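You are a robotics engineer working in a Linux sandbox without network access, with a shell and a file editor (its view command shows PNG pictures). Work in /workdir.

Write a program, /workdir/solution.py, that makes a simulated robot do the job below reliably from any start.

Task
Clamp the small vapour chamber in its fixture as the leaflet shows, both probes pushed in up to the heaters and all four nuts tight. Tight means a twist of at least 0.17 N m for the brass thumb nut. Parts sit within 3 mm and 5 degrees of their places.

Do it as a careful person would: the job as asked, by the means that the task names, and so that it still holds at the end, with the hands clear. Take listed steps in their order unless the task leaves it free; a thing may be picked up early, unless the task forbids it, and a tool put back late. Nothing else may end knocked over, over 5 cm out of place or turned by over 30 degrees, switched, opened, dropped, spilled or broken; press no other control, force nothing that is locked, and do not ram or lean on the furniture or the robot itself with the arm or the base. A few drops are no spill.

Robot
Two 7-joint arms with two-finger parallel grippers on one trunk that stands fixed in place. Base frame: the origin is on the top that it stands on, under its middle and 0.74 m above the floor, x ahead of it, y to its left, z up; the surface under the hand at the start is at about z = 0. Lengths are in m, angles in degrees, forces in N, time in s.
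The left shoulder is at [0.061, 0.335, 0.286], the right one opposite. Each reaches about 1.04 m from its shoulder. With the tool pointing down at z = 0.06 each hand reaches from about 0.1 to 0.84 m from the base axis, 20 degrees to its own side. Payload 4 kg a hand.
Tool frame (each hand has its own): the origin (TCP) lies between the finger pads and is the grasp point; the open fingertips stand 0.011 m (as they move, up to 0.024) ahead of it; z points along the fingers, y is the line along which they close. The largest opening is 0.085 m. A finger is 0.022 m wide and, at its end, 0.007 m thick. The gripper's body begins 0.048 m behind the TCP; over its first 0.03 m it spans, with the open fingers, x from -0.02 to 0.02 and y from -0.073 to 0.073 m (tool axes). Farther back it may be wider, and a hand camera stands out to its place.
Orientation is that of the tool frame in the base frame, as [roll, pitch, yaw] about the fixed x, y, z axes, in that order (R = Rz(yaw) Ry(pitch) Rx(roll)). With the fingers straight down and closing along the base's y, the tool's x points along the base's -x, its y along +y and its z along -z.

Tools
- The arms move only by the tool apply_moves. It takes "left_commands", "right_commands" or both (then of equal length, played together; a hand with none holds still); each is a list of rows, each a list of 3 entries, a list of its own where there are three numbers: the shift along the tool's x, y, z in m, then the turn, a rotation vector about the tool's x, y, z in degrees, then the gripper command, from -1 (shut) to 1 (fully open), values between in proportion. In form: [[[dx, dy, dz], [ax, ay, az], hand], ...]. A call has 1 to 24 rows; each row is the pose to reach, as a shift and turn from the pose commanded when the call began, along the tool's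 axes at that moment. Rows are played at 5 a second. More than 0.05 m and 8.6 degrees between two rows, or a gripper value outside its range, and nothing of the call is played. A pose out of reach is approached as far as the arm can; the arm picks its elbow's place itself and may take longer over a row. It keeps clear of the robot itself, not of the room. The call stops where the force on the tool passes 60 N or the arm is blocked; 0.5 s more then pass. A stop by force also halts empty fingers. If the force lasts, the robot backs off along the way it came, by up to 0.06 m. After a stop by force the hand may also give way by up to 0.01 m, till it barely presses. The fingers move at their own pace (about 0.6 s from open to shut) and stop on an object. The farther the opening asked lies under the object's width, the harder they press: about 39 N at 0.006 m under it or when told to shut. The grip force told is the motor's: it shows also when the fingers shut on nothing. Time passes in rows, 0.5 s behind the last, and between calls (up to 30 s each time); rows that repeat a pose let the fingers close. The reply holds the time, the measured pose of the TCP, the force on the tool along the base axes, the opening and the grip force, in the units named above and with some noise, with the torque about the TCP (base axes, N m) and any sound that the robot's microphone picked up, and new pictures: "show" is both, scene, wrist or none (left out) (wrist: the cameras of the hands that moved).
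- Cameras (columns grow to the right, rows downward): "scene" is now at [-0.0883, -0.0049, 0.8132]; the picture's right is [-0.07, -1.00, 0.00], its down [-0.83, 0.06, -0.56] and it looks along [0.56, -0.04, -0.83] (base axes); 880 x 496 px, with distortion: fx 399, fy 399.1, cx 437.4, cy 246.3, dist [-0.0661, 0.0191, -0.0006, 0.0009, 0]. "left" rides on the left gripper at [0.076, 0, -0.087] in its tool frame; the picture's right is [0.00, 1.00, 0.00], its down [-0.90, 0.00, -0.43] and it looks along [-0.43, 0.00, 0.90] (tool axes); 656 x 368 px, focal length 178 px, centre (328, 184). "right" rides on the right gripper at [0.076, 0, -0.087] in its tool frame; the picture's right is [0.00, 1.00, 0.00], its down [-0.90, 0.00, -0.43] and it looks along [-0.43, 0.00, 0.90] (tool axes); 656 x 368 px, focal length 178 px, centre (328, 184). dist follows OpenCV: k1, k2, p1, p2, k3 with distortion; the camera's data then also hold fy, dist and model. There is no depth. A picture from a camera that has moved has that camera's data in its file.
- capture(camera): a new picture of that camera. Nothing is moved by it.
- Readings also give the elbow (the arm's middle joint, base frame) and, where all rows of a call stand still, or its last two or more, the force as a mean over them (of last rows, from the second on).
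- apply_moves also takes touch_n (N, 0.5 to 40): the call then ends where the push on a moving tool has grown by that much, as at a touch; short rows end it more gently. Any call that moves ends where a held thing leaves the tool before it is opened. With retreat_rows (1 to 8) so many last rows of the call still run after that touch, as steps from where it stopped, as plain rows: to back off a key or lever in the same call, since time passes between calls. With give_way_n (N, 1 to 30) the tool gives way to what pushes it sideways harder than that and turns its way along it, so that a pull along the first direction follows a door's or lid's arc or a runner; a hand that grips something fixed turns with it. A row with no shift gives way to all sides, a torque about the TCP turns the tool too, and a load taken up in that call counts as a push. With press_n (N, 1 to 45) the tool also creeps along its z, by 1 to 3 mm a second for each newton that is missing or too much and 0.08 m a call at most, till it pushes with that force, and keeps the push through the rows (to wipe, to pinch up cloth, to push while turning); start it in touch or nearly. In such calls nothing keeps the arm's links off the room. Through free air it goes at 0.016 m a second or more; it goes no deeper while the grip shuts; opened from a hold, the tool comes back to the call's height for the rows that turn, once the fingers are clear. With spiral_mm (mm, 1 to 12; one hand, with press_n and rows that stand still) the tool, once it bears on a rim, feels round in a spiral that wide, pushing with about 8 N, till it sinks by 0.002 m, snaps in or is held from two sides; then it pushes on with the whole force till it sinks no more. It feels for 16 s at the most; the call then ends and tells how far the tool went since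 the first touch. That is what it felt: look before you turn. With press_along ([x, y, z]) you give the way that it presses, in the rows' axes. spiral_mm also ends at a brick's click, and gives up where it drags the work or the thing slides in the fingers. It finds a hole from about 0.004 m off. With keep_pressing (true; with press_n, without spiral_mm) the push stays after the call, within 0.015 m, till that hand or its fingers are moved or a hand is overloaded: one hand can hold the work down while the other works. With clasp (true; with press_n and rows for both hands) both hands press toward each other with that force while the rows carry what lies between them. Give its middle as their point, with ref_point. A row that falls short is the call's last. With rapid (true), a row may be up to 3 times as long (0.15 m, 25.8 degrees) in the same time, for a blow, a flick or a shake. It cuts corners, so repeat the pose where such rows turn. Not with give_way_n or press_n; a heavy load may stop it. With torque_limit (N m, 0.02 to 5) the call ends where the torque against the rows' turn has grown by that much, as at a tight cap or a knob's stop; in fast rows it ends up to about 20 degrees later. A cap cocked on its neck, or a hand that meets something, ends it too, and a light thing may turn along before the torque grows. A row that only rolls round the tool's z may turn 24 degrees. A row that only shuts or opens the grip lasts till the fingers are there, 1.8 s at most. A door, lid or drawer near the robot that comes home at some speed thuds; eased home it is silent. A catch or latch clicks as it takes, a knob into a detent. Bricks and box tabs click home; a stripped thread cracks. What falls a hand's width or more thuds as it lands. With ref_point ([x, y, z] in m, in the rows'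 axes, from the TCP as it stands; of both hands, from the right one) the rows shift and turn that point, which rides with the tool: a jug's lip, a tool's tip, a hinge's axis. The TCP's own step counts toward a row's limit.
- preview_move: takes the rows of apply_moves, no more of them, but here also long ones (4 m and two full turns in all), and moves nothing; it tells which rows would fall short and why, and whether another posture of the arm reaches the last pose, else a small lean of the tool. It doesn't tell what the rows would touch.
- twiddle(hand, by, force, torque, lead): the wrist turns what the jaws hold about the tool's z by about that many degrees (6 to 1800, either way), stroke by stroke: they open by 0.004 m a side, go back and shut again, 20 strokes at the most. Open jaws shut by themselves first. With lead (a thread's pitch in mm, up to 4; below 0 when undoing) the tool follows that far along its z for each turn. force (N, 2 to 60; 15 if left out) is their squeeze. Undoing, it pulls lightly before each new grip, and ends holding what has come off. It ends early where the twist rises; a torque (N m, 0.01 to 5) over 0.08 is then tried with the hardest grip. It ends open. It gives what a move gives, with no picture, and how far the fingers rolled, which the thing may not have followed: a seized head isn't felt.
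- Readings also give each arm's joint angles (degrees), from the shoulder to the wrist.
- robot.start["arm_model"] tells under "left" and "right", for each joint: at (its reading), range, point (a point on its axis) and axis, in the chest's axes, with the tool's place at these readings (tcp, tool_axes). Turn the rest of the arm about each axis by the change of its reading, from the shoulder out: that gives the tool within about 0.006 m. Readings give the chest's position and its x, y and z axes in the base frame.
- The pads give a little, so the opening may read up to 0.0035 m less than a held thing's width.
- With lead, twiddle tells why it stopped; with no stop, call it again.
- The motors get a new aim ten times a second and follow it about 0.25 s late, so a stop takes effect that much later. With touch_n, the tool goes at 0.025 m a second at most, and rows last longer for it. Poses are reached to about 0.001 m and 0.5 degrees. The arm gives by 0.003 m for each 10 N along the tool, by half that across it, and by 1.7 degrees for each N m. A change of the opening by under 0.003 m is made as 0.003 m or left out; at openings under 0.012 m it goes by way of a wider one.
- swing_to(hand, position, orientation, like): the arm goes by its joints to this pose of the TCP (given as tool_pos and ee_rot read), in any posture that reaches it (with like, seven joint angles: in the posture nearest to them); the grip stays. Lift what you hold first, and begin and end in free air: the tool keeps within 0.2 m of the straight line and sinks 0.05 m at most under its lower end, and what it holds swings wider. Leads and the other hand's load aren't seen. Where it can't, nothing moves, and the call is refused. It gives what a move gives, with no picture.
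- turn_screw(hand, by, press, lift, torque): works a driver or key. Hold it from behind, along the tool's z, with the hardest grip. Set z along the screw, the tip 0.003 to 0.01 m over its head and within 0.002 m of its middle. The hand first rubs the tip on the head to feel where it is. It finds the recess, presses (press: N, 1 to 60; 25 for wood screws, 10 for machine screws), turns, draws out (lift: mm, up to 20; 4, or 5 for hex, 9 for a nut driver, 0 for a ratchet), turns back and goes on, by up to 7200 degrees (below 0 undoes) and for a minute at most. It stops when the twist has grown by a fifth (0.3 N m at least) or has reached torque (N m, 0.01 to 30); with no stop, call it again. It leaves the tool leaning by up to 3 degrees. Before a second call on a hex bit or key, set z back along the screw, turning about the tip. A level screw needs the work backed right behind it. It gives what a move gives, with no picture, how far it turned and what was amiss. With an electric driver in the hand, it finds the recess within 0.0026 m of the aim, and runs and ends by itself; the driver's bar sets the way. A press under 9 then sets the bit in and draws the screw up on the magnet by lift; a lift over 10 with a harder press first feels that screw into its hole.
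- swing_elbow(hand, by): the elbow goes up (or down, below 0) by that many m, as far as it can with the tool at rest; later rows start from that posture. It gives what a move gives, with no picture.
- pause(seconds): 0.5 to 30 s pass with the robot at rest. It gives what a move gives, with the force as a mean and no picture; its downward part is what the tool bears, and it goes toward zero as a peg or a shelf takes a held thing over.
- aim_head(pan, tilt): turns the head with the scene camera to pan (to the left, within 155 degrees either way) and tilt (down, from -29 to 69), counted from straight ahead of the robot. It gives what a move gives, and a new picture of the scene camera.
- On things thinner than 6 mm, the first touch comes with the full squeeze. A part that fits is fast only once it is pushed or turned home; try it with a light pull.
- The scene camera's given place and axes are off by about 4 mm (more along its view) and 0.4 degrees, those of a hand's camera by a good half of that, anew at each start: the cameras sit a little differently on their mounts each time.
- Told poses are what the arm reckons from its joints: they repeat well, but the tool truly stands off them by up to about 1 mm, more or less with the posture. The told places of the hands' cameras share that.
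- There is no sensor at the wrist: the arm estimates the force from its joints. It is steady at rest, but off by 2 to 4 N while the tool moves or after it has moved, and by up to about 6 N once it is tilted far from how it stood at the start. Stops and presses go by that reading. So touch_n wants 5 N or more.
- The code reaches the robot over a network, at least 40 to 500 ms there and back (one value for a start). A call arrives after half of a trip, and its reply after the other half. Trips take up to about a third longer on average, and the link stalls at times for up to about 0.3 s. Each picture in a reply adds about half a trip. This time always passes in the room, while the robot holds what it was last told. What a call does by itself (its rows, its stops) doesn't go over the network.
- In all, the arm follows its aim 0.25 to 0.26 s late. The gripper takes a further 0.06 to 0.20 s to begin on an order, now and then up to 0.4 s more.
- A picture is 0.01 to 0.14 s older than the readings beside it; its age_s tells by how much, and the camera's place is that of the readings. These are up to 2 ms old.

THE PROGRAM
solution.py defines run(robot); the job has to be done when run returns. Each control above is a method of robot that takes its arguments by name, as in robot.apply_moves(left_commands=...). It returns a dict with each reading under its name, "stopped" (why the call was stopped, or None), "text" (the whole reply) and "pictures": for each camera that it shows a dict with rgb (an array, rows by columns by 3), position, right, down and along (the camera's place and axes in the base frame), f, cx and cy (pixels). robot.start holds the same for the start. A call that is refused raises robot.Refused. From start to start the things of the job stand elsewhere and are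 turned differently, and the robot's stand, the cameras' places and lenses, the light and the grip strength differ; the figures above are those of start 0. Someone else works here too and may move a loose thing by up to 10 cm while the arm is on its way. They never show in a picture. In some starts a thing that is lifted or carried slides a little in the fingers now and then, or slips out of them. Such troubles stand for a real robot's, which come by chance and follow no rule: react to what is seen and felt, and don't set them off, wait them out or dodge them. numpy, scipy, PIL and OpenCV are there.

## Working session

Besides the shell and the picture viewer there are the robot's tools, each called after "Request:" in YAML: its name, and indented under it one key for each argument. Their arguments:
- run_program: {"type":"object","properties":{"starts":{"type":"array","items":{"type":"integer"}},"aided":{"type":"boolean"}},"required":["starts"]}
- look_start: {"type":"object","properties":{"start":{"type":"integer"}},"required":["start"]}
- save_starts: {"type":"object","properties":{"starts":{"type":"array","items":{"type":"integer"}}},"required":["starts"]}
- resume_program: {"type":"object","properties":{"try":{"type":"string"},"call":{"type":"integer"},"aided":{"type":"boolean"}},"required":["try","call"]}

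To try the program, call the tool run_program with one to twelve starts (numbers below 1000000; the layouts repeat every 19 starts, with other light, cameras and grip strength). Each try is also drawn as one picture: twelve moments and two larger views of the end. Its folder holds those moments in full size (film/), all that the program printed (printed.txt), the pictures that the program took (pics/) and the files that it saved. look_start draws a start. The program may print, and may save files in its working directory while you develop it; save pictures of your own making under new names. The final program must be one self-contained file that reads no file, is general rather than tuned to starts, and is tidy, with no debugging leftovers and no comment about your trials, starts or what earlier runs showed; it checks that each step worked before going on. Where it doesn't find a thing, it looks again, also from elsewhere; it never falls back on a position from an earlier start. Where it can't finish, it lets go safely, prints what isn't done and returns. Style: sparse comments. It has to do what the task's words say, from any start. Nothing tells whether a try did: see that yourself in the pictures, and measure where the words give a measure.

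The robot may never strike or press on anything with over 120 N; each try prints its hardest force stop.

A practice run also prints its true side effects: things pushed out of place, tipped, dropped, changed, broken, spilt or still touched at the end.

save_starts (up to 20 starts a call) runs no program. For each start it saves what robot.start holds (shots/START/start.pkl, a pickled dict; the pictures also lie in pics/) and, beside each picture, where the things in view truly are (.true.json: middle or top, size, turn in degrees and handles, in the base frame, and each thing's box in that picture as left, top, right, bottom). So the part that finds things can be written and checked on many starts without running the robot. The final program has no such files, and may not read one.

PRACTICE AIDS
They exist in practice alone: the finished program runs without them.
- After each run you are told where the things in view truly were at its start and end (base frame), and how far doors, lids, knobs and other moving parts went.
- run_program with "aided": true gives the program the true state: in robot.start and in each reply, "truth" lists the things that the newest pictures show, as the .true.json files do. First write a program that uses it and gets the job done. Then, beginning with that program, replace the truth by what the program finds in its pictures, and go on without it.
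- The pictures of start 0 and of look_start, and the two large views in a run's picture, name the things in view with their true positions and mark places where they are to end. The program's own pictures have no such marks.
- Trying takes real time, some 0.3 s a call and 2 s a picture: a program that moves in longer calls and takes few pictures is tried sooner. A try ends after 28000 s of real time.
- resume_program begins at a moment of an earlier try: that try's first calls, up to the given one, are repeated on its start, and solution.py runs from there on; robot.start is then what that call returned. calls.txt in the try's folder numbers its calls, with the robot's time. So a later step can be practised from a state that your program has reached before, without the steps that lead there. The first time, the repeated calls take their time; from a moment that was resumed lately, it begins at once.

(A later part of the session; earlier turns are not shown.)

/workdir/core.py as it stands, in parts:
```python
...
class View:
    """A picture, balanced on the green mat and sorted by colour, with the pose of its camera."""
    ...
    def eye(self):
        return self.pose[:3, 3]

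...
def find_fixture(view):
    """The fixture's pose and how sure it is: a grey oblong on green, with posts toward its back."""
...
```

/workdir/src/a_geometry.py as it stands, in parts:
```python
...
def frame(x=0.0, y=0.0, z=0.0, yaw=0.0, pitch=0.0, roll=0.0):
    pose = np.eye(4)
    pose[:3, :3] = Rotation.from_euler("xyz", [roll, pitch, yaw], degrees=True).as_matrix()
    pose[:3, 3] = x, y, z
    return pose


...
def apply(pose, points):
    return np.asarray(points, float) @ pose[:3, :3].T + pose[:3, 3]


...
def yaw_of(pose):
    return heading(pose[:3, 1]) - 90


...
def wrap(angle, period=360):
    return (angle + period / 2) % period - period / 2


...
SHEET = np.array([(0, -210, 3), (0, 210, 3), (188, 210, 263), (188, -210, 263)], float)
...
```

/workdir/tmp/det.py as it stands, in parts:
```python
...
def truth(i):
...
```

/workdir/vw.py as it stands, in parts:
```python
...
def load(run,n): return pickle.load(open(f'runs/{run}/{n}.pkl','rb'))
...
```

```bash
cd /workdir && cat src/c_motion.py src/d_plan.py
```

```text
# ---------------------------------------------------------------- arms

DOWN = np.diag([-1.0, 1, -1, 1])
CAMERA = frame(75.7, 0, -86.3) @ frame(pitch=-25.5) @ frame(yaw=90)
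WIDEST = 85
UPPER_ARM, FOREARM, WRIST = 421, 314, 309.5
TRUNK = np.array([box((-70, 45), (-35, 35), (0, 900)), box((-55, 55), (-50, 50), (0, 25))])
PALM = [box((-38, 38), (-38, 38), (-130, -66)), box((-45, 45), (-45, 45), (-WRIST - 40, -130)),
        box((38, 106), (-23, 23), (-124, -78)), box((-58, -38), (-25, 25), (-128, -78)),
        box((38, 90), (-48, 48), (-192, -133))]


class Trouble(Exception):
    """A step did not go as it should."""


def tool(x, y, z, yaw, pitch=0.0):
    return frame(x, y, z, yaw, -pitch) @ DOWN


def backed(pose, by):
    return pose @ frame(z=-by)


def tips(width):
    """How far the fingertips stand ahead of the TCP."""
    return np.sqrt(57.15 ** 2 - (width / 2 - 5.4) ** 2) - 32.7


def hand(width):
    """The gripper as boxes in the tool frame; the first two are the pads."""
    half, tip = width / 2, tips(width)
    finger = [(11, half, half + 7.5, tip - 38, tip), (9, half + 7.5, half + 15, tip - 38, tip - 5),
              (19, half, half + 31, tip - 58, tip - 38)]
    return np.array([box((-x, x), (s * a, s * b), (top, end)) for x, a, b, top, end in finger for s in (1, -1)]
                    + [box((-20, 20), (-max(63, half + 31), max(63, half + 31)), (-90, min(-48, tip - 58)))] + PALM)


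def pad_edges(width):
    """The edges of the open pads that stand out in a hand's own picture."""
    tip = tips(width) + 0.6
    ends = [((-10.8, 0, -33), (-10.8, 0, -3)), ((-8, 0, 0), (8.5, 0, 0)), ((10.6, 1.6, -33), (10.6, 1.6, -3)),
            ((10.6, 0.7, 0), (10.6, 6, 0)), ((10.6, 2.2, -36.9), (10.6, 6, -36.9))]
    return Shape([], [], [(np.add(e, (0, width / 2, tip)) * (1, s, 1), X) for e in ends for s in (1, -1)])


def between(a, b, step=45.0, turn=8.0, spin=0.0):
    """Poses on the straight way from a to b, with so many degrees of it as a turn about the upright."""
    rest = turn_between(a, moved(b, turn=-spin * Z))
    shift = b[:3, 3] - a[:3, 3]
    count = int(max(1, np.ceil(norm(shift) / step), np.ceil((abs(spin) + norm(rest)) / turn)))
    return [moved(moved(a, shift * k / count, rest * k / count), turn=spin * k / count * Z) for k in range(1, count + 1)]


class Arm:
    """One arm. It keeps the commanded pose, since rows count from that."""

    def __init__(self, robot, side):
        self.robot, self.side = robot, side
        self.sign = 1 if side == "left" else -1
        self.shoulder = 1000 * np.add(robot.start["arm_model"][side]["point"][1], robot.start["chest position"])
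        self.mounts = []
        self.load = NO_BOXES
        self.read(robot.start)
        self.aim, self.opening = self.pose, min(WIDEST, self.width)

    def read(self, reply):
        roll, pitch, yaw = reply[f"{self.side}_ee_rot"]
        self.pose = frame(*np.multiply(reply[f"{self.side}_tool_pos"], 1000), yaw, pitch, roll)
        self.width = 1000 * reply[f"{self.side}_gripper_width"]
        self.force = np.array(reply[f"{self.side}_force"])
        self.joints = np.array(reply[f"{self.side}_joint angles"])
        self.elbow = np.multiply(reply[f"{self.side}_elbow"], 1000)
        self.reply = reply

    def rows(self, poses):
        grip = float(np.clip(2 * self.opening / WIDEST - 1, -1, 1))
        rows, turn = [], np.zeros(3)
        for step in inv(self.aim) @ np.array(poses):
            short = turn_between(np.eye(4), step)
            turn = min(short, short * (1 - 360 / max(norm(short), 1e-9)), key=lambda t: norm(t - turn))
            rows.append([(step[:3, 3] / 1000).tolist(), turn.tolist(), grip])
        return {f"{self.side}_commands": rows}

    def play(self, poses, **options):
        """Goes through the poses and tells whether it got to the last."""
        for first in range(0, len(poses), 20):
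            some = poses[first:first + 20]
            self.read(self.robot.apply_moves(**self.rows(some), **options))
            off = norm(self.pose[:3, 3] - some[-1][:3, 3]) > 8 or norm(turn_between(self.pose, some[-1])) > 3
            if self.reply["stopped"] or off or "press_n" in options:
                self.aim = self.pose
                return False
            self.aim = some[-1]
        return True

    def move(self, pose, step=45.0, **options):
        return self.play(between(self.aim, pose, step) + [pose], **options)

    def settle(self, pose, within=0.25):
        """Goes to a pose and works off what the joints' friction leaves of the way."""
        self.move(pose, 20)
        for _ in range(4):
            off = (pose - self.pose)[:3, 3]
            if norm(off * (1, 1, 0.6)) < within:
                break
            self.play([moved(self.aim, 0.6 * off)])

    def grip(self, opening):
        self.opening = opening
        self.play([self.aim] * 2)

    def look(self):
        """A picture from the hand. With the fingers wide open it also shows how the camera sits on its mount."""
        view = View(self.robot.capture(camera=self.side)["pictures"][self.side])
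        view.tool = view.pose @ inv(CAMERA)
        view.tool[:3, 3] = self.pose[:3, 3]
        if self.width > WIDEST - 0.3 and len(self.mounts) < 7:
            pads, view.pose = pad_edges(self.width), CAMERA
            shifts = np.concatenate([lattice(6, 0.5) + z * Z for z in range(-8, 9)]) @ CAMERA[:3, :3].T
            seen = fit(pads, best_match(pads, [np.eye(4)], shifts, view), [view], (3, 3, 3, 0, 0, 0), 1.5)
            self.mounts += [-seen[:3, 3]] * (support(pads, seen, view) > 0.5)
        view.pose = view.tool @ moved(CAMERA, np.median(self.mounts, 0) if self.mounts else 0)
        view.screens = view.tool @ hand(self.width)[:7]
        return view

    def links(self, pose, swivel=0.0):
        """The elbow and the wrist for a pose of the tool, the elbow swung so far from its highest."""
        wrist = apply(pose, -WRIST * Z)
        span = norm(wrist - self.shoulder)
        along = (wrist - self.shoulder) / span
        up = Z - along * along[2] - 1e-3 * X
        up = Rotation.from_rotvec(swivel * along, degrees=True).apply(up / norm(up))
        middle = np.clip((span ** 2 + UPPER_ARM ** 2 - FOREARM ** 2) / (2 * span), -UPPER_ARM, UPPER_ARM)
        return self.shoulder + middle * along + np.sqrt(UPPER_ARM ** 2 - middle ** 2) * up, wrist

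    def slack(self, pose):
        """How far, in mm or degrees, a pose lies within the arm's reach."""
        elbow, wrist = self.links(pose)
        span = norm(wrist - self.shoulder)
        bend = np.degrees(np.arccos(np.clip((wrist - elbow) @ pose[:3, 2] / FOREARM, -1, 1)))
        return min(span - 255, 726 - span, 3 * (113 - bend), 3 * (gap(self.limbs(pose), TRUNK) - 5))

    def limbs(self, pose):
        elbow, wrist = self.links(pose)
        return np.array([beam(self.shoulder, elbow, 95, 95), beam(elbow, wrist, 85, 85)])

    def roll(self, pose):
        """About where the last joint stands for a pose, from 0 to 360 over its range."""
        return (yaw_of(pose) - heading(apply(pose, -WRIST * Z) - self.shoulder)) % 360

    def spin(self, a, b):
        """The turn about the upright from pose a to pose b that keeps the last joint within its range."""
        start = self.roll(a)
        if distance(a, self.aim) < 1:
            start += 360 * round((180 - self.sign * self.joints[6] - start) / 360)
        swing = wrap(heading(apply(b, -WRIST * Z) - self.shoulder) - heading(apply(a, -WRIST * Z) - self.shoulder))
        return self.roll(b) - start + swing

    def reaches(self, poses):
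        """Whether the robot's own preview passes these poses."""
        for count in (24, 12, 6):
            some = poses[::-max(1, -(-len(poses) // count))][::-1]
            try:
                return f"{self.side} hand would fall short" not in self.robot.preview_move(**self.rows(some))
            except self.robot.Refused:
                continue
        return False


# ---------------------------------------------------------------- planning

# How a part is held: the hand's yaw on it, where the fingertips go, and the width between them.
GRIPS = {
    "cradle": [(0, (0, 0, -4), 50), (90, (0, 0, -4), 80)],
    "heater": [(0, (x, 0, 4.5), 20) for x in (0, 2.5, -2.5)],
    "probe": [(180, (0, 0, -5), 16), (0, (0, 0, -5), 16)],
    "chamber": [(0, (0, 0, -1.8), 50), (180, (0, 0, -1.8), 50), (90, (0, -2.5, -1.8), 80), (-90, (0, -2.5, -1.8), 80)],
    "sink": [(0, (0, 0, 10), 49), (90, (0, 0, 10), 76)],
    "sleeve": [(0, (0, 0, 1), 16)],
    "nut": [(0, (0, 0, -3), 25)],
}


class Grasp:
    """A way to hold a part: offset is the tool's pose in the part's frame."""

    def __init__(self, yaw, spot, width, pitch=0.0):
        self.width, self.pitch = width, pitch
        self.opening = min(WIDEST, width + 10)
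        self.release = min(WIDEST, width + 5)
        rise = 11 * abs(np.sin(np.radians(pitch)))
        self.offset = backed(tool(*(spot + rise * Z), yaw, pitch), tips(width))


def twins(kind, pose):
    """The poses in which a part looks the same."""
    return [pose @ frame(yaw=a) for a in range(0, 360, SYMMETRY[kind] or 15)]


def clearance(arm, pose, opening, room, load=NO_BOXES):
    """The room left around the hand, its load and the arm's links."""
    boxes = pose @ hand(opening)
    return min(gap(np.r_[boxes, pose @ load], room), corners(boxes[4:])[..., 2].min(), gap(arm.limbs(pose), room) - 10)


def strain(arm, pose, opening, room):
    """The cost of working at a pose and coming there along the tool; infinite where that is not possible."""
    slack = min(arm.slack(pose), arm.slack(backed(pose, 50)))
    if slack < 0:
        return np.inf
    free = min(clearance(arm, backed(pose, by), opening, room) for by in (0, 25, 50))
    if free < 0.3:
        return np.inf
    return 12 / (free + 1) + 60 / (slack + 10) + max(0.0, abs(arm.roll(pose) - 180) - 130) / 25


def routes(arm, goal, room):
    """Ways through free air from where the arm is to the goal, the plainest first."""
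    start = arm.aim
    hub = arm.shoulder + (300, -arm.sign * 200, 0)
    for height, by_hub in itertools.product((0, 130, 200, 280, 360), (False, True)):
        if height == 0 and by_hub:
            continue
        first, last = (at_height(p, max(height, p[2, 3])) for p in (start, goal))
        stops = [first] + by_hub * [tool(*hub[:2], max(height, 160), yaw_of(p)) for p in (start, goal)] + [last]
        poses = between(start, first) if height > start[2, 3] + 1 else []
        for a, b in zip(stops, stops[1:]):
            poses += between(a, b, spin=arm.spin(a, b))
        poses += between(last, goal) if height > goal[2, 3] + 1 else []
        ends = [clearance(arm, p, arm.opening, room, arm.load) for p in (start, goal)]
        if all(arm.slack(p) > min(0, arm.slack(start)) - 5 and clearance(arm, p, arm.opening, room, arm.load)
               > min([18] + [e + 0.3 * distance(p, q) - 1 for e, q in zip(ends, (start, goal))])
               for a, b in zip([start] + poses, poses) for p in between(a, b, 23, 9)):
            yield poses
```

```bash
cd /workdir && cat tmp/ex5.py && cat dv.py && cat tmp/det.py && cat build.sh
```

```text
import pickle, time
np.set_printoptions(precision=2, suppress=True, linewidth=200)
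LOG = []
def keep(tag, arm, view, **more):
    LOG.append(dict(tag=tag, side=arm.side, told=view.tool@CAMERA, pose=view.pose, tool=view.tool, width=arm.width, **more))
    pickle.dump(LOG, open('log.pkl', 'wb'))
def rel(a, b):
    d = inv(a) @ b
    return np.r_[d[:3, 3], turn_between(np.eye(4), d)]
def from_truth(reply):
    out = []
    for t in reply['truth']:
        n = t['name'].split()[-1]; P = frame(*np.array(t['centre']) * 1e3, t['yaw'])
        if n == 'probe': P = P @ frame(yaw=90, y=-24)
        if n == 'chamber': P = P @ frame(-7)
        if n != 'leaflet': out.append(Part(n, at_height(P, SHAPES[n].half[2] if n != 'chamber' else 2.25)))
    return out

class Job:
    def __init__(self, robot):
        self.robot = robot
        self.arms = [Arm(robot, s) for s in ('left', 'right')]
        self.placed = []
    def room(self, *without):
        boxes = [self.fixture @ PLATE.boxes, self.leaflet @ LEAFLET.boxes]
        return np.concatenate(boxes + [p.boxes for p in self.parts + self.placed if p not in without])
    def go(self, arm, goal):
        for poses in routes(arm, goal, self.room()):
            if arm.reaches(poses):
                if not arm.play(poses + [goal]): print('FELL SHORT', arm.reply['stopped'], rel(goal, arm.pose))
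                return
        raise Trouble('no route')
    def park(self, arm):
        self.go(arm, tool(260, arm.sign * 520, 260, arm.sign * 180))
    def calibrate(self, arm):
        views = []
        F = self.fixture
        base = heading(F[:3, 3] - arm.shoulder)
        for yaw, back, z in ((90, 20, 300), (170, 60, 215), (260, 20, 215)):
            T = tool(0, 0, 0, base + yaw)
            eye = apply(F, (-23, 0, z)) + T[:3, 0] * back
            T[:3, 3] = eye - T[:3, :3] @ CAMERA[:3, 3]
            self.go(arm, T)
            views.append(arm.look()); keep('plate', arm, views[-1])
            if len(views) == 1:
                F = fit(PLATE, best_match(PLATE, [F @ frame(yaw=a) for a in (-3, -1.5, 0, 1.5, 3)], lattice(30, 2), views[0]), views)
        F = fit(PLATE, F, views, (3, 3, 1, 0, 0, 2), reach=2)
        arm.fixture, self.fixture = F, F
        print(arm.side, 'fixture', rel(np.eye(4), F), 'mount', np.array(arm.mounts).ravel(), [round(support(PLATE, F, v), 2) for v in views])
        print('  single', [rel(F, fit(PLATE, F, [v], (3, 3, 1, 0, 0, 2), reach=1.5))[[0, 1, 2, 5]] for v in views])
    def plan(self, kind, seat):
        best = (np.inf,)
        for pitch in (0, 12, -12, 24, -24):
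          if best[0] < 8: break
          for arm in self.arms:
            for g in GRIPS[kind]:
                grasp = Grasp(*g, pitch)
                room = self.room()
                places = [(strain(arm, t @ grasp.offset, grasp.release, room), t) for t in twins(kind, seat)]
                for part in self.parts:
                    if part.kind != kind: continue
                    room = self.room(part)
                    picks = [(strain(arm, t @ grasp.offset, grasp.opening, room), t) for t in twins(kind, part.pose)]
                    for (a, p), (b, q) in itertools.product(picks, places):
                        cost = abs(pitch) / 6 + a + b + abs(arm.roll(p @ grasp.offset) - arm.roll(q @ grasp.offset)) / 200 + (arm is not self.active) * 1 + distance(p, q) / 1000
                        if cost < best[0]: best = (cost, arm, part, grasp, p, inv(self.fixture) @ q)
        return best
    def put(self, kind, seat, drop, way=Z):
        t0 = time.time()
        cost, arm, part, grasp, pose, seat = self.plan(kind, self.fixture @ seat)
        print('==', kind, arm.side, round(cost, 2), 'seat', rel(np.eye(4), seat), 'offset', grasp.offset[:3, 3], grasp.pitch, 't', round(time.time() - t0, 1))
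        if arm is not self.active: self.park(self.active)
        self.active = arm
        shape = part.shape; pose = moved(pose, Z * arm.fixture[2, 3])
        arm.opening = max(grasp.opening, 50)
        self.go(arm, backed(pose @ grasp.offset, 60))
        v1 = arm.look(); keep('far ' + kind, arm, v1, part=pose)
        p1 = fit(shape, pose, [v1], reach=4)
        arm.move(backed(p1 @ grasp.offset, 25))
        v2 = arm.look(); keep('near ' + kind, arm, v2, part=p1)
        p2 = fit(shape, p1, [v2], reach=2)
        print(' seen', rel(pose, p1), rel(p1, p2), support(shape, p1, v1), support(shape, p2, v2))
        arm.grip(grasp.opening)
        arm.settle(p2 @ grasp.offset, 0.4)
        at = arm.pose
        arm.grip(0)
        print(' grip', arm.width, arm.reply[arm.side + '_finger_force'], arm.force, rel(at, arm.pose))
        held = inv(at) @ p2
        held[1, 3] = inv(grasp.offset)[1, 3]; held[:3, :3] = inv(grasp.offset)[:3, :3]
        self.parts.remove(part)
        arm.move(moved(arm.aim, 40 * Z), 20)
        v = arm.look(); keep('lifted ' + kind, arm, v, held=held)
        h1 = inv(v.tool) @ fit(shape, v.tool @ held, [v], (3, 1, 0, 0, 0, 1), 2, v.tool[:3, :3])
        print(' lifted', rel(np.eye(4), h1 @ inv(held)), support(shape, v.tool @ h1, v), arm.force, arm.width)
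        arm.load = held @ shape.boxes
        target = arm.fixture @ seat
        off = arm.fixture[:3, :3] @ way
        hover = moved(target @ inv(held), off * (drop + 5))
        self.go(arm, moved(hover, 20 * Z))
        arm.move(hover, 10)
        v = arm.look(); keep('hover ' + kind, arm, v, held=held, fixture=arm.fixture)
        h2 = inv(v.tool) @ fit(shape, v.tool @ held, [v], (3, 1, 0, 0, 0, 1), 2, v.tool[:3, :3])
        v.screens = np.concatenate([v.screens, v.tool @ arm.load] + [p.boxes for p in self.placed])
        F = fit(PLATE, arm.fixture, [v], (1, 1, 0, 0, 0, 0.5), 1.5)
        print(' hover', rel(np.eye(4), h2 @ inv(held)), 'plate', rel(arm.fixture, F), support(PLATE, F, v), arm.width)
        goal = F @ seat @ inv(moved(held, X * (h2 - held)[0, 3] * 0.5))
        arm.settle(moved(goal, off * (drop + 1.5)))
        print(' settled', rel(F @ seat, arm.pose @ held), arm.force)
        shift = (arm.aim - arm.pose)[:3, 3]
        arm.move(moved(goal, shift - 3 * off), 2, touch_n=7)
        print(' touch', rel(F @ seat, arm.pose @ held), arm.force, arm.reply['stopped'] is not None)
        v = arm.look(); keep('seated ' + kind, arm, v, held=held, fixture=F)
        self.placed.append(Part(kind, arm.pose @ held))
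        arm.load = NO_BOXES
        if kind == 'nut': return arm
        arm.grip(grasp.release)
        arm.move(backed(arm.aim, 45), 10)
        v = arm.look(); keep('released ' + kind, arm, v, fixture=F)
        P = fit(shape, self.placed[-1].pose, [v], reach=2)
        print(' released', rel(F @ seat, P), support(shape, P, v))

def run(robot):
    job = Job(robot)
    v = View(robot.start['pictures']['scene'])
    job.fixture, _ = find_fixture(v); job.leaflet, _ = find_leaflet(v, job.fixture)
    job.parts = from_truth(robot.start)
    job.park(job.arms[1]); job.calibrate(job.arms[0]); job.park(job.arms[0]); job.calibrate(job.arms[1])
    job.active = job.arms[1]
    job.put('cradle', frame(0, 0, 21, 90), 35)
    for y in POCKETS: job.put('heater', frame(0, y, 29.5), 12)
    for y in POCKETS: job.put('probe', frame(-74, y, 20.2), 15, -X)
    job.put('chamber', frame(0, 0, 43.25, -90), 7)
    job.put('sink', frame(0, 0, 48.5, 90), 44)
    for x, y in STUDS: job.put('sleeve', frame(x, y, 64.5), 38)
    x, y = STUDS[0]
    arm = job.put('nut', frame(x, y, 97), 1)
    for i in range(4):
        r = robot.twiddle(hand=arm.side, by=720, lead=1.0, torque=0.25); arm.read(r); print(r['text'])
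        arm.look()

def reaches(self, poses):
    for count in (24, 12, 6):
        some = poses[::-max(1, -(-len(poses) // count))][::-1]
        try:
            r = self.robot.preview_move(**self.rows(some))
            if f"{self.side} hand would fall short" in r: print('PREVIEW', len(some), self.joints, poses[-1][:3, 3], r['text'][:300])
            return f"{self.side} hand would fall short" not in r
        except self.robot.Refused as e:
            print('REFUSED', e)
    return False
Arm.reaches = reaches
import sys; sys.path.insert(0,'/workdir')
from core import *
import pickle,json,glob,os
np.set_printoptions(precision=2,suppress=True,linewidth=200)
def rel(a, b):
    d = inv(a) @ b
    return np.r_[d[:3, 3], turn_between(np.eye(4), d)]
def picture(f):
    p=json.load(open(f[:-4]+'.json')); p['rgb']=cv2.imread(f)[...,::-1].copy(); return p
def logs(run):
    run=glob.glob(f'/workdir/runs/{run}*')[0]
    L=pickle.load(open(run+'/log.pkl','rb'))
    fs=sorted(f for f in glob.glob(run+'/pics/*.png') if not os.path.basename(f).startswith('000_') and 'scene' not in f)
    fs.sort(key=lambda f:int(os.path.basename(f).split('_')[0]))
    pos=np.array([json.load(open(f[:-4]+'.json'))['position'] for f in fs])*1e3; k=0
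    for e in L:
        while norm(pos[k]-e['told'][:3,3])>3: k+=1
        e['file']=fs[k]; k+=1
    return L
def view(e):
    p=picture(e['file']); v=View(p,e['tool']@hand(e['width'])[:7]); v.told,v.pose,v.tool,v.rgb=e['told'],e['pose'],e['tool'],p['rgb']; return v
def show(v,centre,r=60,s=5,marks=(),gamma=1.,flip=True,ry=None):
    ry=ry or r
    u0,v0=np.round(v.project(np.array([centre],float))[0]).astype(int)-(r,ry)
    im=cv2.warpAffine(np.ascontiguousarray(v.rgb[...,::-1]),np.array([[s,0,-u0*s],[0,s,-v0*s]],float),(2*r*s,2*ry*s),flags=cv2.INTER_CUBIC)
    im=(255*(im/255.)**gamma).astype(np.uint8)
    for k,pts in enumerate(marks):
        for p in (v.project(np.array(pts,float))-(u0,v0))*s: cv2.circle(im,tuple(np.round(p).astype(int)),1,[(255,255,0),(0,0,255),(255,0,255),(0,255,255)][k%4],-1)
    return np.ascontiguousarray(im[::-1,::-1]) if flip else im
def grid(ims,n):
    h=max(i.shape[0] for i in ims); w=max(i.shape[1] for i in ims)
    ims=[np.pad(i,((0,h-i.shape[0]),(0,w-i.shape[1]),(0,0))) for i in ims]
    while len(ims)%n: ims.append(ims[0]*0)
    return np.vstack([np.hstack(ims[k:k+n]) for k in range(0,len(ims),n)])
def save(ims,n=2,name='a'): cv2.imwrite(f'/workdir/tmp/{name}.png',grid(ims,n))
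def wire(boxes,n=14):
    C=corners(boxes); out=[]
    for c in C:
        for i in range(8):
            for b in (1,2,4):
                if not i&b: out+=list(np.linspace(c[i],c[i|b],n))
    return np.array(out)
import sys; sys.path.insert(0,'/workdir')
from core import *
import pickle,json,time
np.set_printoptions(precision=1,suppress=True,linewidth=200)
def truth(i):
    T={}
    for c in 'scene','left','right':
        for t in json.load(open(f'/workdir/shots/{i}/pics/000_{c}.true.json'))['things']: T[(t['name'],tuple(t['centre']))]=t
    out=[]
    for t in T.values():
        n=t['name'].split()[-1]; P=frame(*np.array(t['centre'])*1e3,t['yaw'])
        if n=='probe': P=P@frame(yaw=90,y=-24)
        if n=='chamber': P=P@frame(-7)
        out.append((n,P,t))
    return out
if __name__=='__main__':
  for i in map(int,sys.argv[1:]):
    d=pickle.load(open(f'/workdir/shots/{i}/start.pkl','rb')); t0=time.time()
    v=View(d['pictures']['scene']); F,s=find_fixture(v); L,ls=find_leaflet(v,F); t1=time.time()
    T=truth(i); lt=[P for n,P,t in T if n=='leaflet'][0]@frame(0,-96.5,-133,yaw=90)
    v.screens=np.r_[L@LEAFLET.boxes[:1],F@PLATE.boxes[:2]]
    parts=detect(v,lambda p:norm(p[:2])<1100 and apply(inv(L),p)[0]<220)
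    line=f'{i} F {F[:2,3]} {yaw_of(F):.1f} {s:.2f} L {(inv(F)@L)[:2,3]} err {(inv(lt)@L)[:2,3]} {yaw_of(inv(lt)@L):.0f} {ls:.2f} t {t1-t0:.1f} {time.time()-t1:.1f}'
    used=set(); lo=1
    for n,P,t in T:
        if n=='leaflet': continue
        m=[p for p in parts if p.kind==n and distance(p.pose,P)<15]
        if not m: line+=f' MISS {n}{P[:2,3]}'; continue
        used.add(id(m[0])); lo=min(lo,m[0].score)
        if SYMMETRY[n] and abs(wrap(yaw_of(m[0].pose)-yaw_of(P),SYMMETRY[n]))>12: line+=f' yaw:{n}'
        if abs(tilt_of(m[0].pose)-t['tilt'])>10: line+=f' tilt:{n}'
    line+=f' lo {lo:.2f}'+''.join(f' FP {p.kind}{p.spot[:2]}{p.score:.2f}' for p in parts if id(p) not in used)
    print(line,flush=True)
#!/bin/sh
cd /workdir; cat src/[a-z]_*.py > core.py
```

View /workdir/start0/pics/000_scene.png

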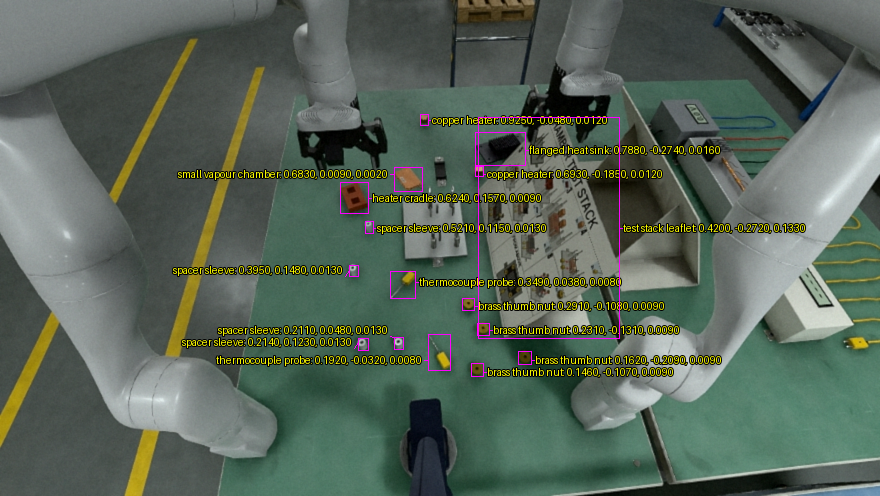

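```bash
cd /workdir && ls runs | tail -20 && ls runs/013_start6 && head -c 3500 runs/013_start6/printed.txt && ls tmp | head -100
```

```text
002_start6
003_start6
004_start6
007_start6
008_start6
009_start6
010_start6
011_start6
012_start6
013_start6
calls.txt
film
film.png
log.pkl
pics
printed.txt
solution.py
left fixture [370.19  11.18  -0.31   0.     0.     0.13] mount [ 1.58 -3.2  -0.68  1.57 -3.21 -0.61  1.54 -3.23 -0.63] [0.81, 0.76, 0.72]
  single [array([-0.09, -0.02,  0.83,  0.06]), array([ 0.06, -0.08, -0.21,  0.03]), array([-0.04,  0.27, -0.06, -0.14])]
right fixture [369.39  10.92   0.24   0.     0.     0.01] mount [-1.34 -1.43  4.04 -1.36 -1.46  4.08 -1.37 -1.47  4.05] [0.83, 0.75, 0.76]
  single [array([-0.19, -0.28,  0.35,  0.05]), array([0.02, 0.12, 0.04, 0.05]), array([ 0.13,  0.18, -0.07, -0.1 ])]
== cradle right 4.21 seat [ -0.   0.  21.  -0.  -0. -90.] offset [ 0.    0.   16.98] 0 t 0.0
 seen [-0.09 -0.49  0.    0.    0.   -0.22] [ 0.04  0.21  0.    0.    0.   -0.07] 0.9614229402149476 0.9568348066185789
 grip 50.0 41.8 [ 0.6  0.7 -1.1] [-0.08  0.06 -0.1  -0.1   0.    0.4 ]
 lifted [-0.28 -0.06 -0.   -0.   -0.   -0.19] 0.9442652403578589 [-1.6 -1.7 -2.4] 50.0
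 hover [-0.24 -0.02  0.    0.   -0.   -0.25] plate [ 0.16 -0.67  0.    0.    0.    0.08] 0.7114406813804711 50.0
 settled [ 0.37  0.05 37.1   0.   -0.   -0.28] [ 0.9 -2.9 -0.5]
 touch [-0.33  0.02 -0.3  -0.1   0.   -0.28] [ 0.8 -1.1 -0.5] True
 released [-0.16  0.27 -0.3  -0.1   0.   -0.04] 0.9207017765751006
== heater right 4.82 seat [ -0.   20.   29.5  -0.   -0.  -90. ] offset [ 2.5   0.   28.76] 0 t 0.1
 seen [-1.58 -0.2   0.    0.    0.    0.74] [ 0.95  0.42  0.    0.    0.   -0.98] 0.837544939754074 0.7626745678291238
 grip 20.1 41.6 [-0.1 -0.9 -0.2] [-0.63  1.02 -0.4   0.    0.    0.  ]
 lifted [ 0.59 -0.03  0.    0.   -0.   -0.01] 0.8018819428034801 [-1.  -1.2 -0.4] 20.1
 hover [ 0.6  -0.05  0.   -0.   -0.    0.3 ] plate [ 0.27 -0.62  0.    0.    0.    0.08] 0.6777452470075507 20.1
 settled [ 0.36  0.18 13.61  0.    0.2  -0.08] [-2.1 -2.  -1.3]
 touch [ 0.05 -0.22  0.21  0.    0.2  -0.08] [-2.2 -2.8 -0.3] True
 released [-0.8  -0.45  0.21  0.    0.2  -0.27] 0.6677135114978076
== heater left 8.7 seat [ -0.  -20.   29.5  -0.   -0.  -90. ] offset [-7.54  0.   30.52] 12 t 0.3
 seen [ 0.21 -1.15  0.    0.    0.   -0.05] [ 0.56 -0.38  0.    0.    0.    0.86] 0.8150928123949174 0.8369703564166225
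 grip 20.1 41.6 [-0.9 -0.7  1.7] [ 0.13 -0.05 -0.03 -0.1   0.    0.  ]
 lifted [ 0.09 -0.14  0.    0.   -0.   -0.1 ] 0.8266296800284437 [-1.1 -1.9 -2.3] 20.1
PREVIEW 16 [118.2 -33.3 127.8 134.   35.9  43.  -41.6] [370.22  -1.48  96.6 ] left hand would fall short: row 16 (row 16: joint 1, 7 at its end (1 is at the shoulder); short by 0.035 m and 0.0 degrees; another posture of the arm reaches the last pose)
PREVIEW 13 [118.2 -33.3 127.8 134.   35.9  43.  -41.6] [370.22  -1.48  96.6 ] left hand would fall short: row 13 (row 13: joint 1, 7 at its end (1 is at the shoulder); short by 0.035 m and 0.0 degrees; another posture of the arm reaches the last pose)
 hover [ 0.07 -0.24  0.    0.   -0.   -0.02] plate [ 0.23 -0.59  0.    0.    0.    0.08] 0.6166500472248408 20.1
 settled [-0.42  0.74 13.39 -0.    0.1   0.09] [-2.2 -1.1  1.1]
 touch [ 0.43 -0.12 -0.9  -0.1  -0.    0.07] [-2.6 -0.1  6.8] False
 released [ 0.57  0.13 -0.9  -0.1  -0.    0.32] 0.6719379266555809
== probe left 5.35 seat [-74.   20.   20.2   0.    0.   -0. ] offset [ 0.    0.   19.39] 0 t 0.0
 seen [-0.96  0.58  0.    0.    0.    0.25] [ 0.19 -0.06  0.    0.    0.   -0.08] 0.7733403949105283 0.6802729119627088
 grip 16.0 41.9 [-1.   0.1  1.3] [-0.31 -0.05 -0.3  -0.    0.   -0.  ]
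 lifted [ 0.08 -0.83  0.   -0.   -0.    1.08] 0.6983821274201926 [ 1.3 -0.6 -0.5] 16.0
 hover [ 0.21 -0.28  0.   -0.   -0.    0.03] plata.png
ab.py
b.png
cams.py
col.py
col2.py
det.py
ex4.py
ex5.py
fing.py
fx.py
fx2.py
fx3.py
lay.py
pl.py
pl2.py
sc0.png
sc1.png
sc2.png
sc3.png
sc4.png
st.py
st2.py
st3.py
t1.py
v2.py
xA.npy
xB.npy
```

```bash
cd /workdir && sh build.sh && cat > tmp/dist.py <<'E'
import sys; sys.path.insert(0,'/workdir/tmp'); sys.path.insert(0,'/workdir')
from det import *
for i in range(19):
    d=pickle.load(open(f'/workdir/shots/{i}/start.pkl','rb'))
    v=View(d['pictures']['scene']); F,s=find_fixture(v)
    T=truth(i); lt=[P for n,P,t in T if n=='leaflet'][0]@frame(0,-96.5,-133,yaw=90)
    if abs(wrap(yaw_of(F)-yaw_of(lt)))>90: F=F@frame(-46,yaw=180)
    P=np.array([P[:3,3] for n,P,t in T if n!='leaflet']); Q=apply(inv(F),P); L=apply(inv(lt),P)
    dd=norm(P[:,None,:2]-P[None,:,:2],axis=2)+1e3*np.eye(len(P))
    print(i,len(P),'F',F[:2,3].round(),round(yaw_of(F)),'inF',Q.min(0)[:2].round(),Q.max(0)[:2].round(),'Lx',L[:,0].max().round(),'base',P.min(0)[:2].round(),P.max(0)[:2].round(),'mind',dd.min().round(), d['head pan, tilt'])
E
python3 tmp/dist.py; ls runs/002_start6/pics runs/003_start6/pics | head -40; sed -n 1,200p runs/013_start6/printed.txt | tail -25 | cut -c1-900
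```

```text
0 15 F [512. -60.] -89 inF [-216. -366.] [216. 413.] Lx 98.0 base [ 146. -274.] [925. 157.] mind 64.0 [-4.0, 55.9]
1 15 F [509. -65.] -90 inF [-252. -387.] [197. 357.] Lx 42.0 base [ 122. -262.] [866. 187.] mind 50.0 [-18.3, 58.5]
2 15 F [360.  12.] 0 inF [-183. -466.] [209. 399.] Lx 69.0 base [ 179. -454.] [567. 413.] mind 52.0 [-5.3, 61.4]
3 15 F [ 310. -144.] 0 inF [-189. -412.] [178. 349.] Lx 27.0 base [ 122. -556.] [489. 205.] mind 52.0 [-7.8, 63.1]
4 15 F [371.  13.] 0 inF [-158. -463.] [184. 455.] Lx 35.0 base [ 212. -450.] [556. 469.] mind 40.0 [5.1, 59.7]
5 15 F [318. -90.] 0 inF [-231. -343.] [174. 429.] Lx 8.0 base [  86. -433.] [493. 339.] mind 54.0 [9.5, 62.3]
6 15 F [370.   8.] -1 inF [-169. -374.] [129. 392.] Lx -6.0 base [ 202. -366.] [496. 401.] mind 52.0 [-3.4, 61.0]
7 15 F [316. -89.] 0 inF [-208. -413.] [228. 400.] Lx 72.0 base [ 108. -502.] [544. 311.] mind 62.0 [8.0, 61.6]
8 15 F [368.  11.] 0 inF [-268. -294.] [127. 353.] Lx -34.0 base [ 100. -283.] [495. 364.] mind 52.0 [6.9, 64.1]
9 15 F [522. -74.] -90 inF [-240. -440.] [114. 378.] Lx -33.0 base [  82. -187.] [900. 166.] mind 44.0 [17.7, 58.7]
10 15 F [370. -47.] 0 inF [-234. -312.] [109. 389.] Lx -36.0 base [ 138. -358.] [479. 341.] mind 54.0 [0.8, 61.8]
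11 15 F [375.   9.] 0 inF [-287. -466.] [191. 393.] Lx 91.0 base [  88. -457.] [565. 402.] mind 48.0 [-12.7, 68.8]
12 15 F [408. -81.] -90 inF [-331. -337.] [ 92. 380.] Lx -48.0 base [  71. -173.] [788. 251.] mind 51.0 [1.7, 59.2]
13 15 F [490.  76.] -270 inF [-262. -366.] [208. 374.] Lx 64.0 base [ 115. -186.] [857. 286.] mind 58.0 [-25.2, 57.0]
14 15 F [368.  55.] 0 inF [-189. -405.] [135. 416.] Lx -18.0 base [ 178. -349.] [499. 471.] mind 63.0 [14.1, 59.3]
15 15 F [377.  12.] 0 inF [-321. -371.] [218. 309.] Lx 126.0 base [  55. -359.] [594. 322.] mind 48.0 [5.0, 62.3]
16 15 F [364.  18.] 0 inF [-177. -445.] [163. 369.] Lx 8.0 base [ 187. -427.] [526. 387.] mind 51.0 [13.7, 64.6]
17 15 F [361. -92.] -1 inF [-229. -438.] [176. 386.] Lx 39.0 base [ 133. -530.] [541. 293.] mind 55.0 [-11.2, 61.7]
18 15 F [372. -89.] 1 inF [-207. -466.] [136. 386.] Lx -4.0 base [ 171. -556.] [513. 297.] mind 66.0 [-23.4, 62.7]
runs/002_start6/pics:
000_left.json
000_left.png
000_right.json
000_right.png
000_scene.json
000_scene.png
003_right.json
003_right.png
006_right.json
006_right.png
008_right.json
008_right.png
010_right.json
010_right.png
013_right.json
013_right.png
015_right.json
015_right.png
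017_right.json
017_right.png
019_right.json
019_right.png
022_right.json
022_right.png
024_right.json
024_right.png
026_right.json
026_right.png
030_right.json
030_right.png
032_right.json
032_right.png
034_right.json
034_right.png
037_right.json
037_right.png
041_right.json
041_right.png
044_right.json
time: 541.4
left_tool_pos: [0.342, 0.0729, 0.1094]
left_ee_rot: [-179.2, 0.8, 160.8]
left_force: [0.7, -0.3, 2.1]
left_mean force: [0.73, -0.43, 2.02]
left_moment: [0.27, 0.03, 0.05]
left_gripper_width: 0.0372
left_finger_force: 0.0
left_joint angles: [4.1, 38.3, -55.6, 114.9, 42.7, 48.6, 115.4]
left_elbow: [0.3171, 0.3199, 0.619]
right_tool_pos: [0.26, -0.5197, 0.2609]
right_ee_rot: [179.8, -0.1, 0.1]
right_force: [-0.4, -0.8, 1.2]
right_mean force: [-0.38, -0.86, 1.19]
right_moment: [0.04, 0.0, 0.08]
right_gripper_width: 0.0248
right_finger_force: 0.0
right_joint angles: [-56.2, -0.9, -12.2, 116.6, -0.2, 64.1, 44.1]
right_elbow: [0.0512, -0.3269, 0.7069]
chest position: [0.0001, -0.0, 0.2856]
chest axes: [[1.0, 0.0, 0.0], [0.0, 1.0, 0.0], [0.0, 0.0, 1.0]]
head pan, tilt: [-3.4, 61.0]
fingers rolled: 9.0
strokes: 2
stopped: the twist at the wrist rose to the torque asked for
```

```bash
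cd /workdir && cat > tmp/lf.py <<'E'
import sys; sys.path.insert(0,'/workdir/tmp'); sys.path.insert(0,'/workdir')
from dv import *
from det import truth
lt=[P for n,P,t in truth(6) if n=='leaflet'][0]@frame(0,-96.5,-133,yaw=90)
S=apply(lt,SHEET); best=[]
for f in glob.glob('runs/0*_start6/pics/*.png'):
    if 'scene' in f: continue
    p=json.load(open(f[:-4]+'.json')); R=np.c_[p['right'],p['down'],p['along']]; l=(S-np.array(p['position'])*1e3)@R
    if (l[:,2]<30).any(): continue
    uv=l[:,:2]/l[:,2:]*p['f']+(p['cx'],p['cy'])
    c=np.clip(uv,0,(656,368)); best.append((cv2.contourArea(c.astype(np.float32)),f))
print(sorted(best)[-6:])
E
python3 tmp/lf.py
```

```text
[(127393.85233988008, 'runs/002_start6/pics/015_right.png'), (128427.41382471472, 'runs/002_start6/pics/008_right.png'), (143909.0131414819, 'runs/002_start6/pics/026_right.png'), (145636.08139910665, 'runs/002_start6/pics/024_right.png'), (165203.03532241355, 'runs/002_start6/pics/017_right.png'), (166615.08078710712, 'runs/002_start6/pics/019_right.png')]
```

```bash
cd /workdir && python3 -c "
import cv2,numpy as np
ims=[cv2.resize(cv2.imread('runs/002_start6/pics/%s_right.png'%n),None,fx=2,fy=2,interpolation=cv2.INTER_CUBIC) for n in ('017','026')]
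cv2.imwrite('tmp/a.png',np.vstack(ims))"
```

```text
(no output)
```

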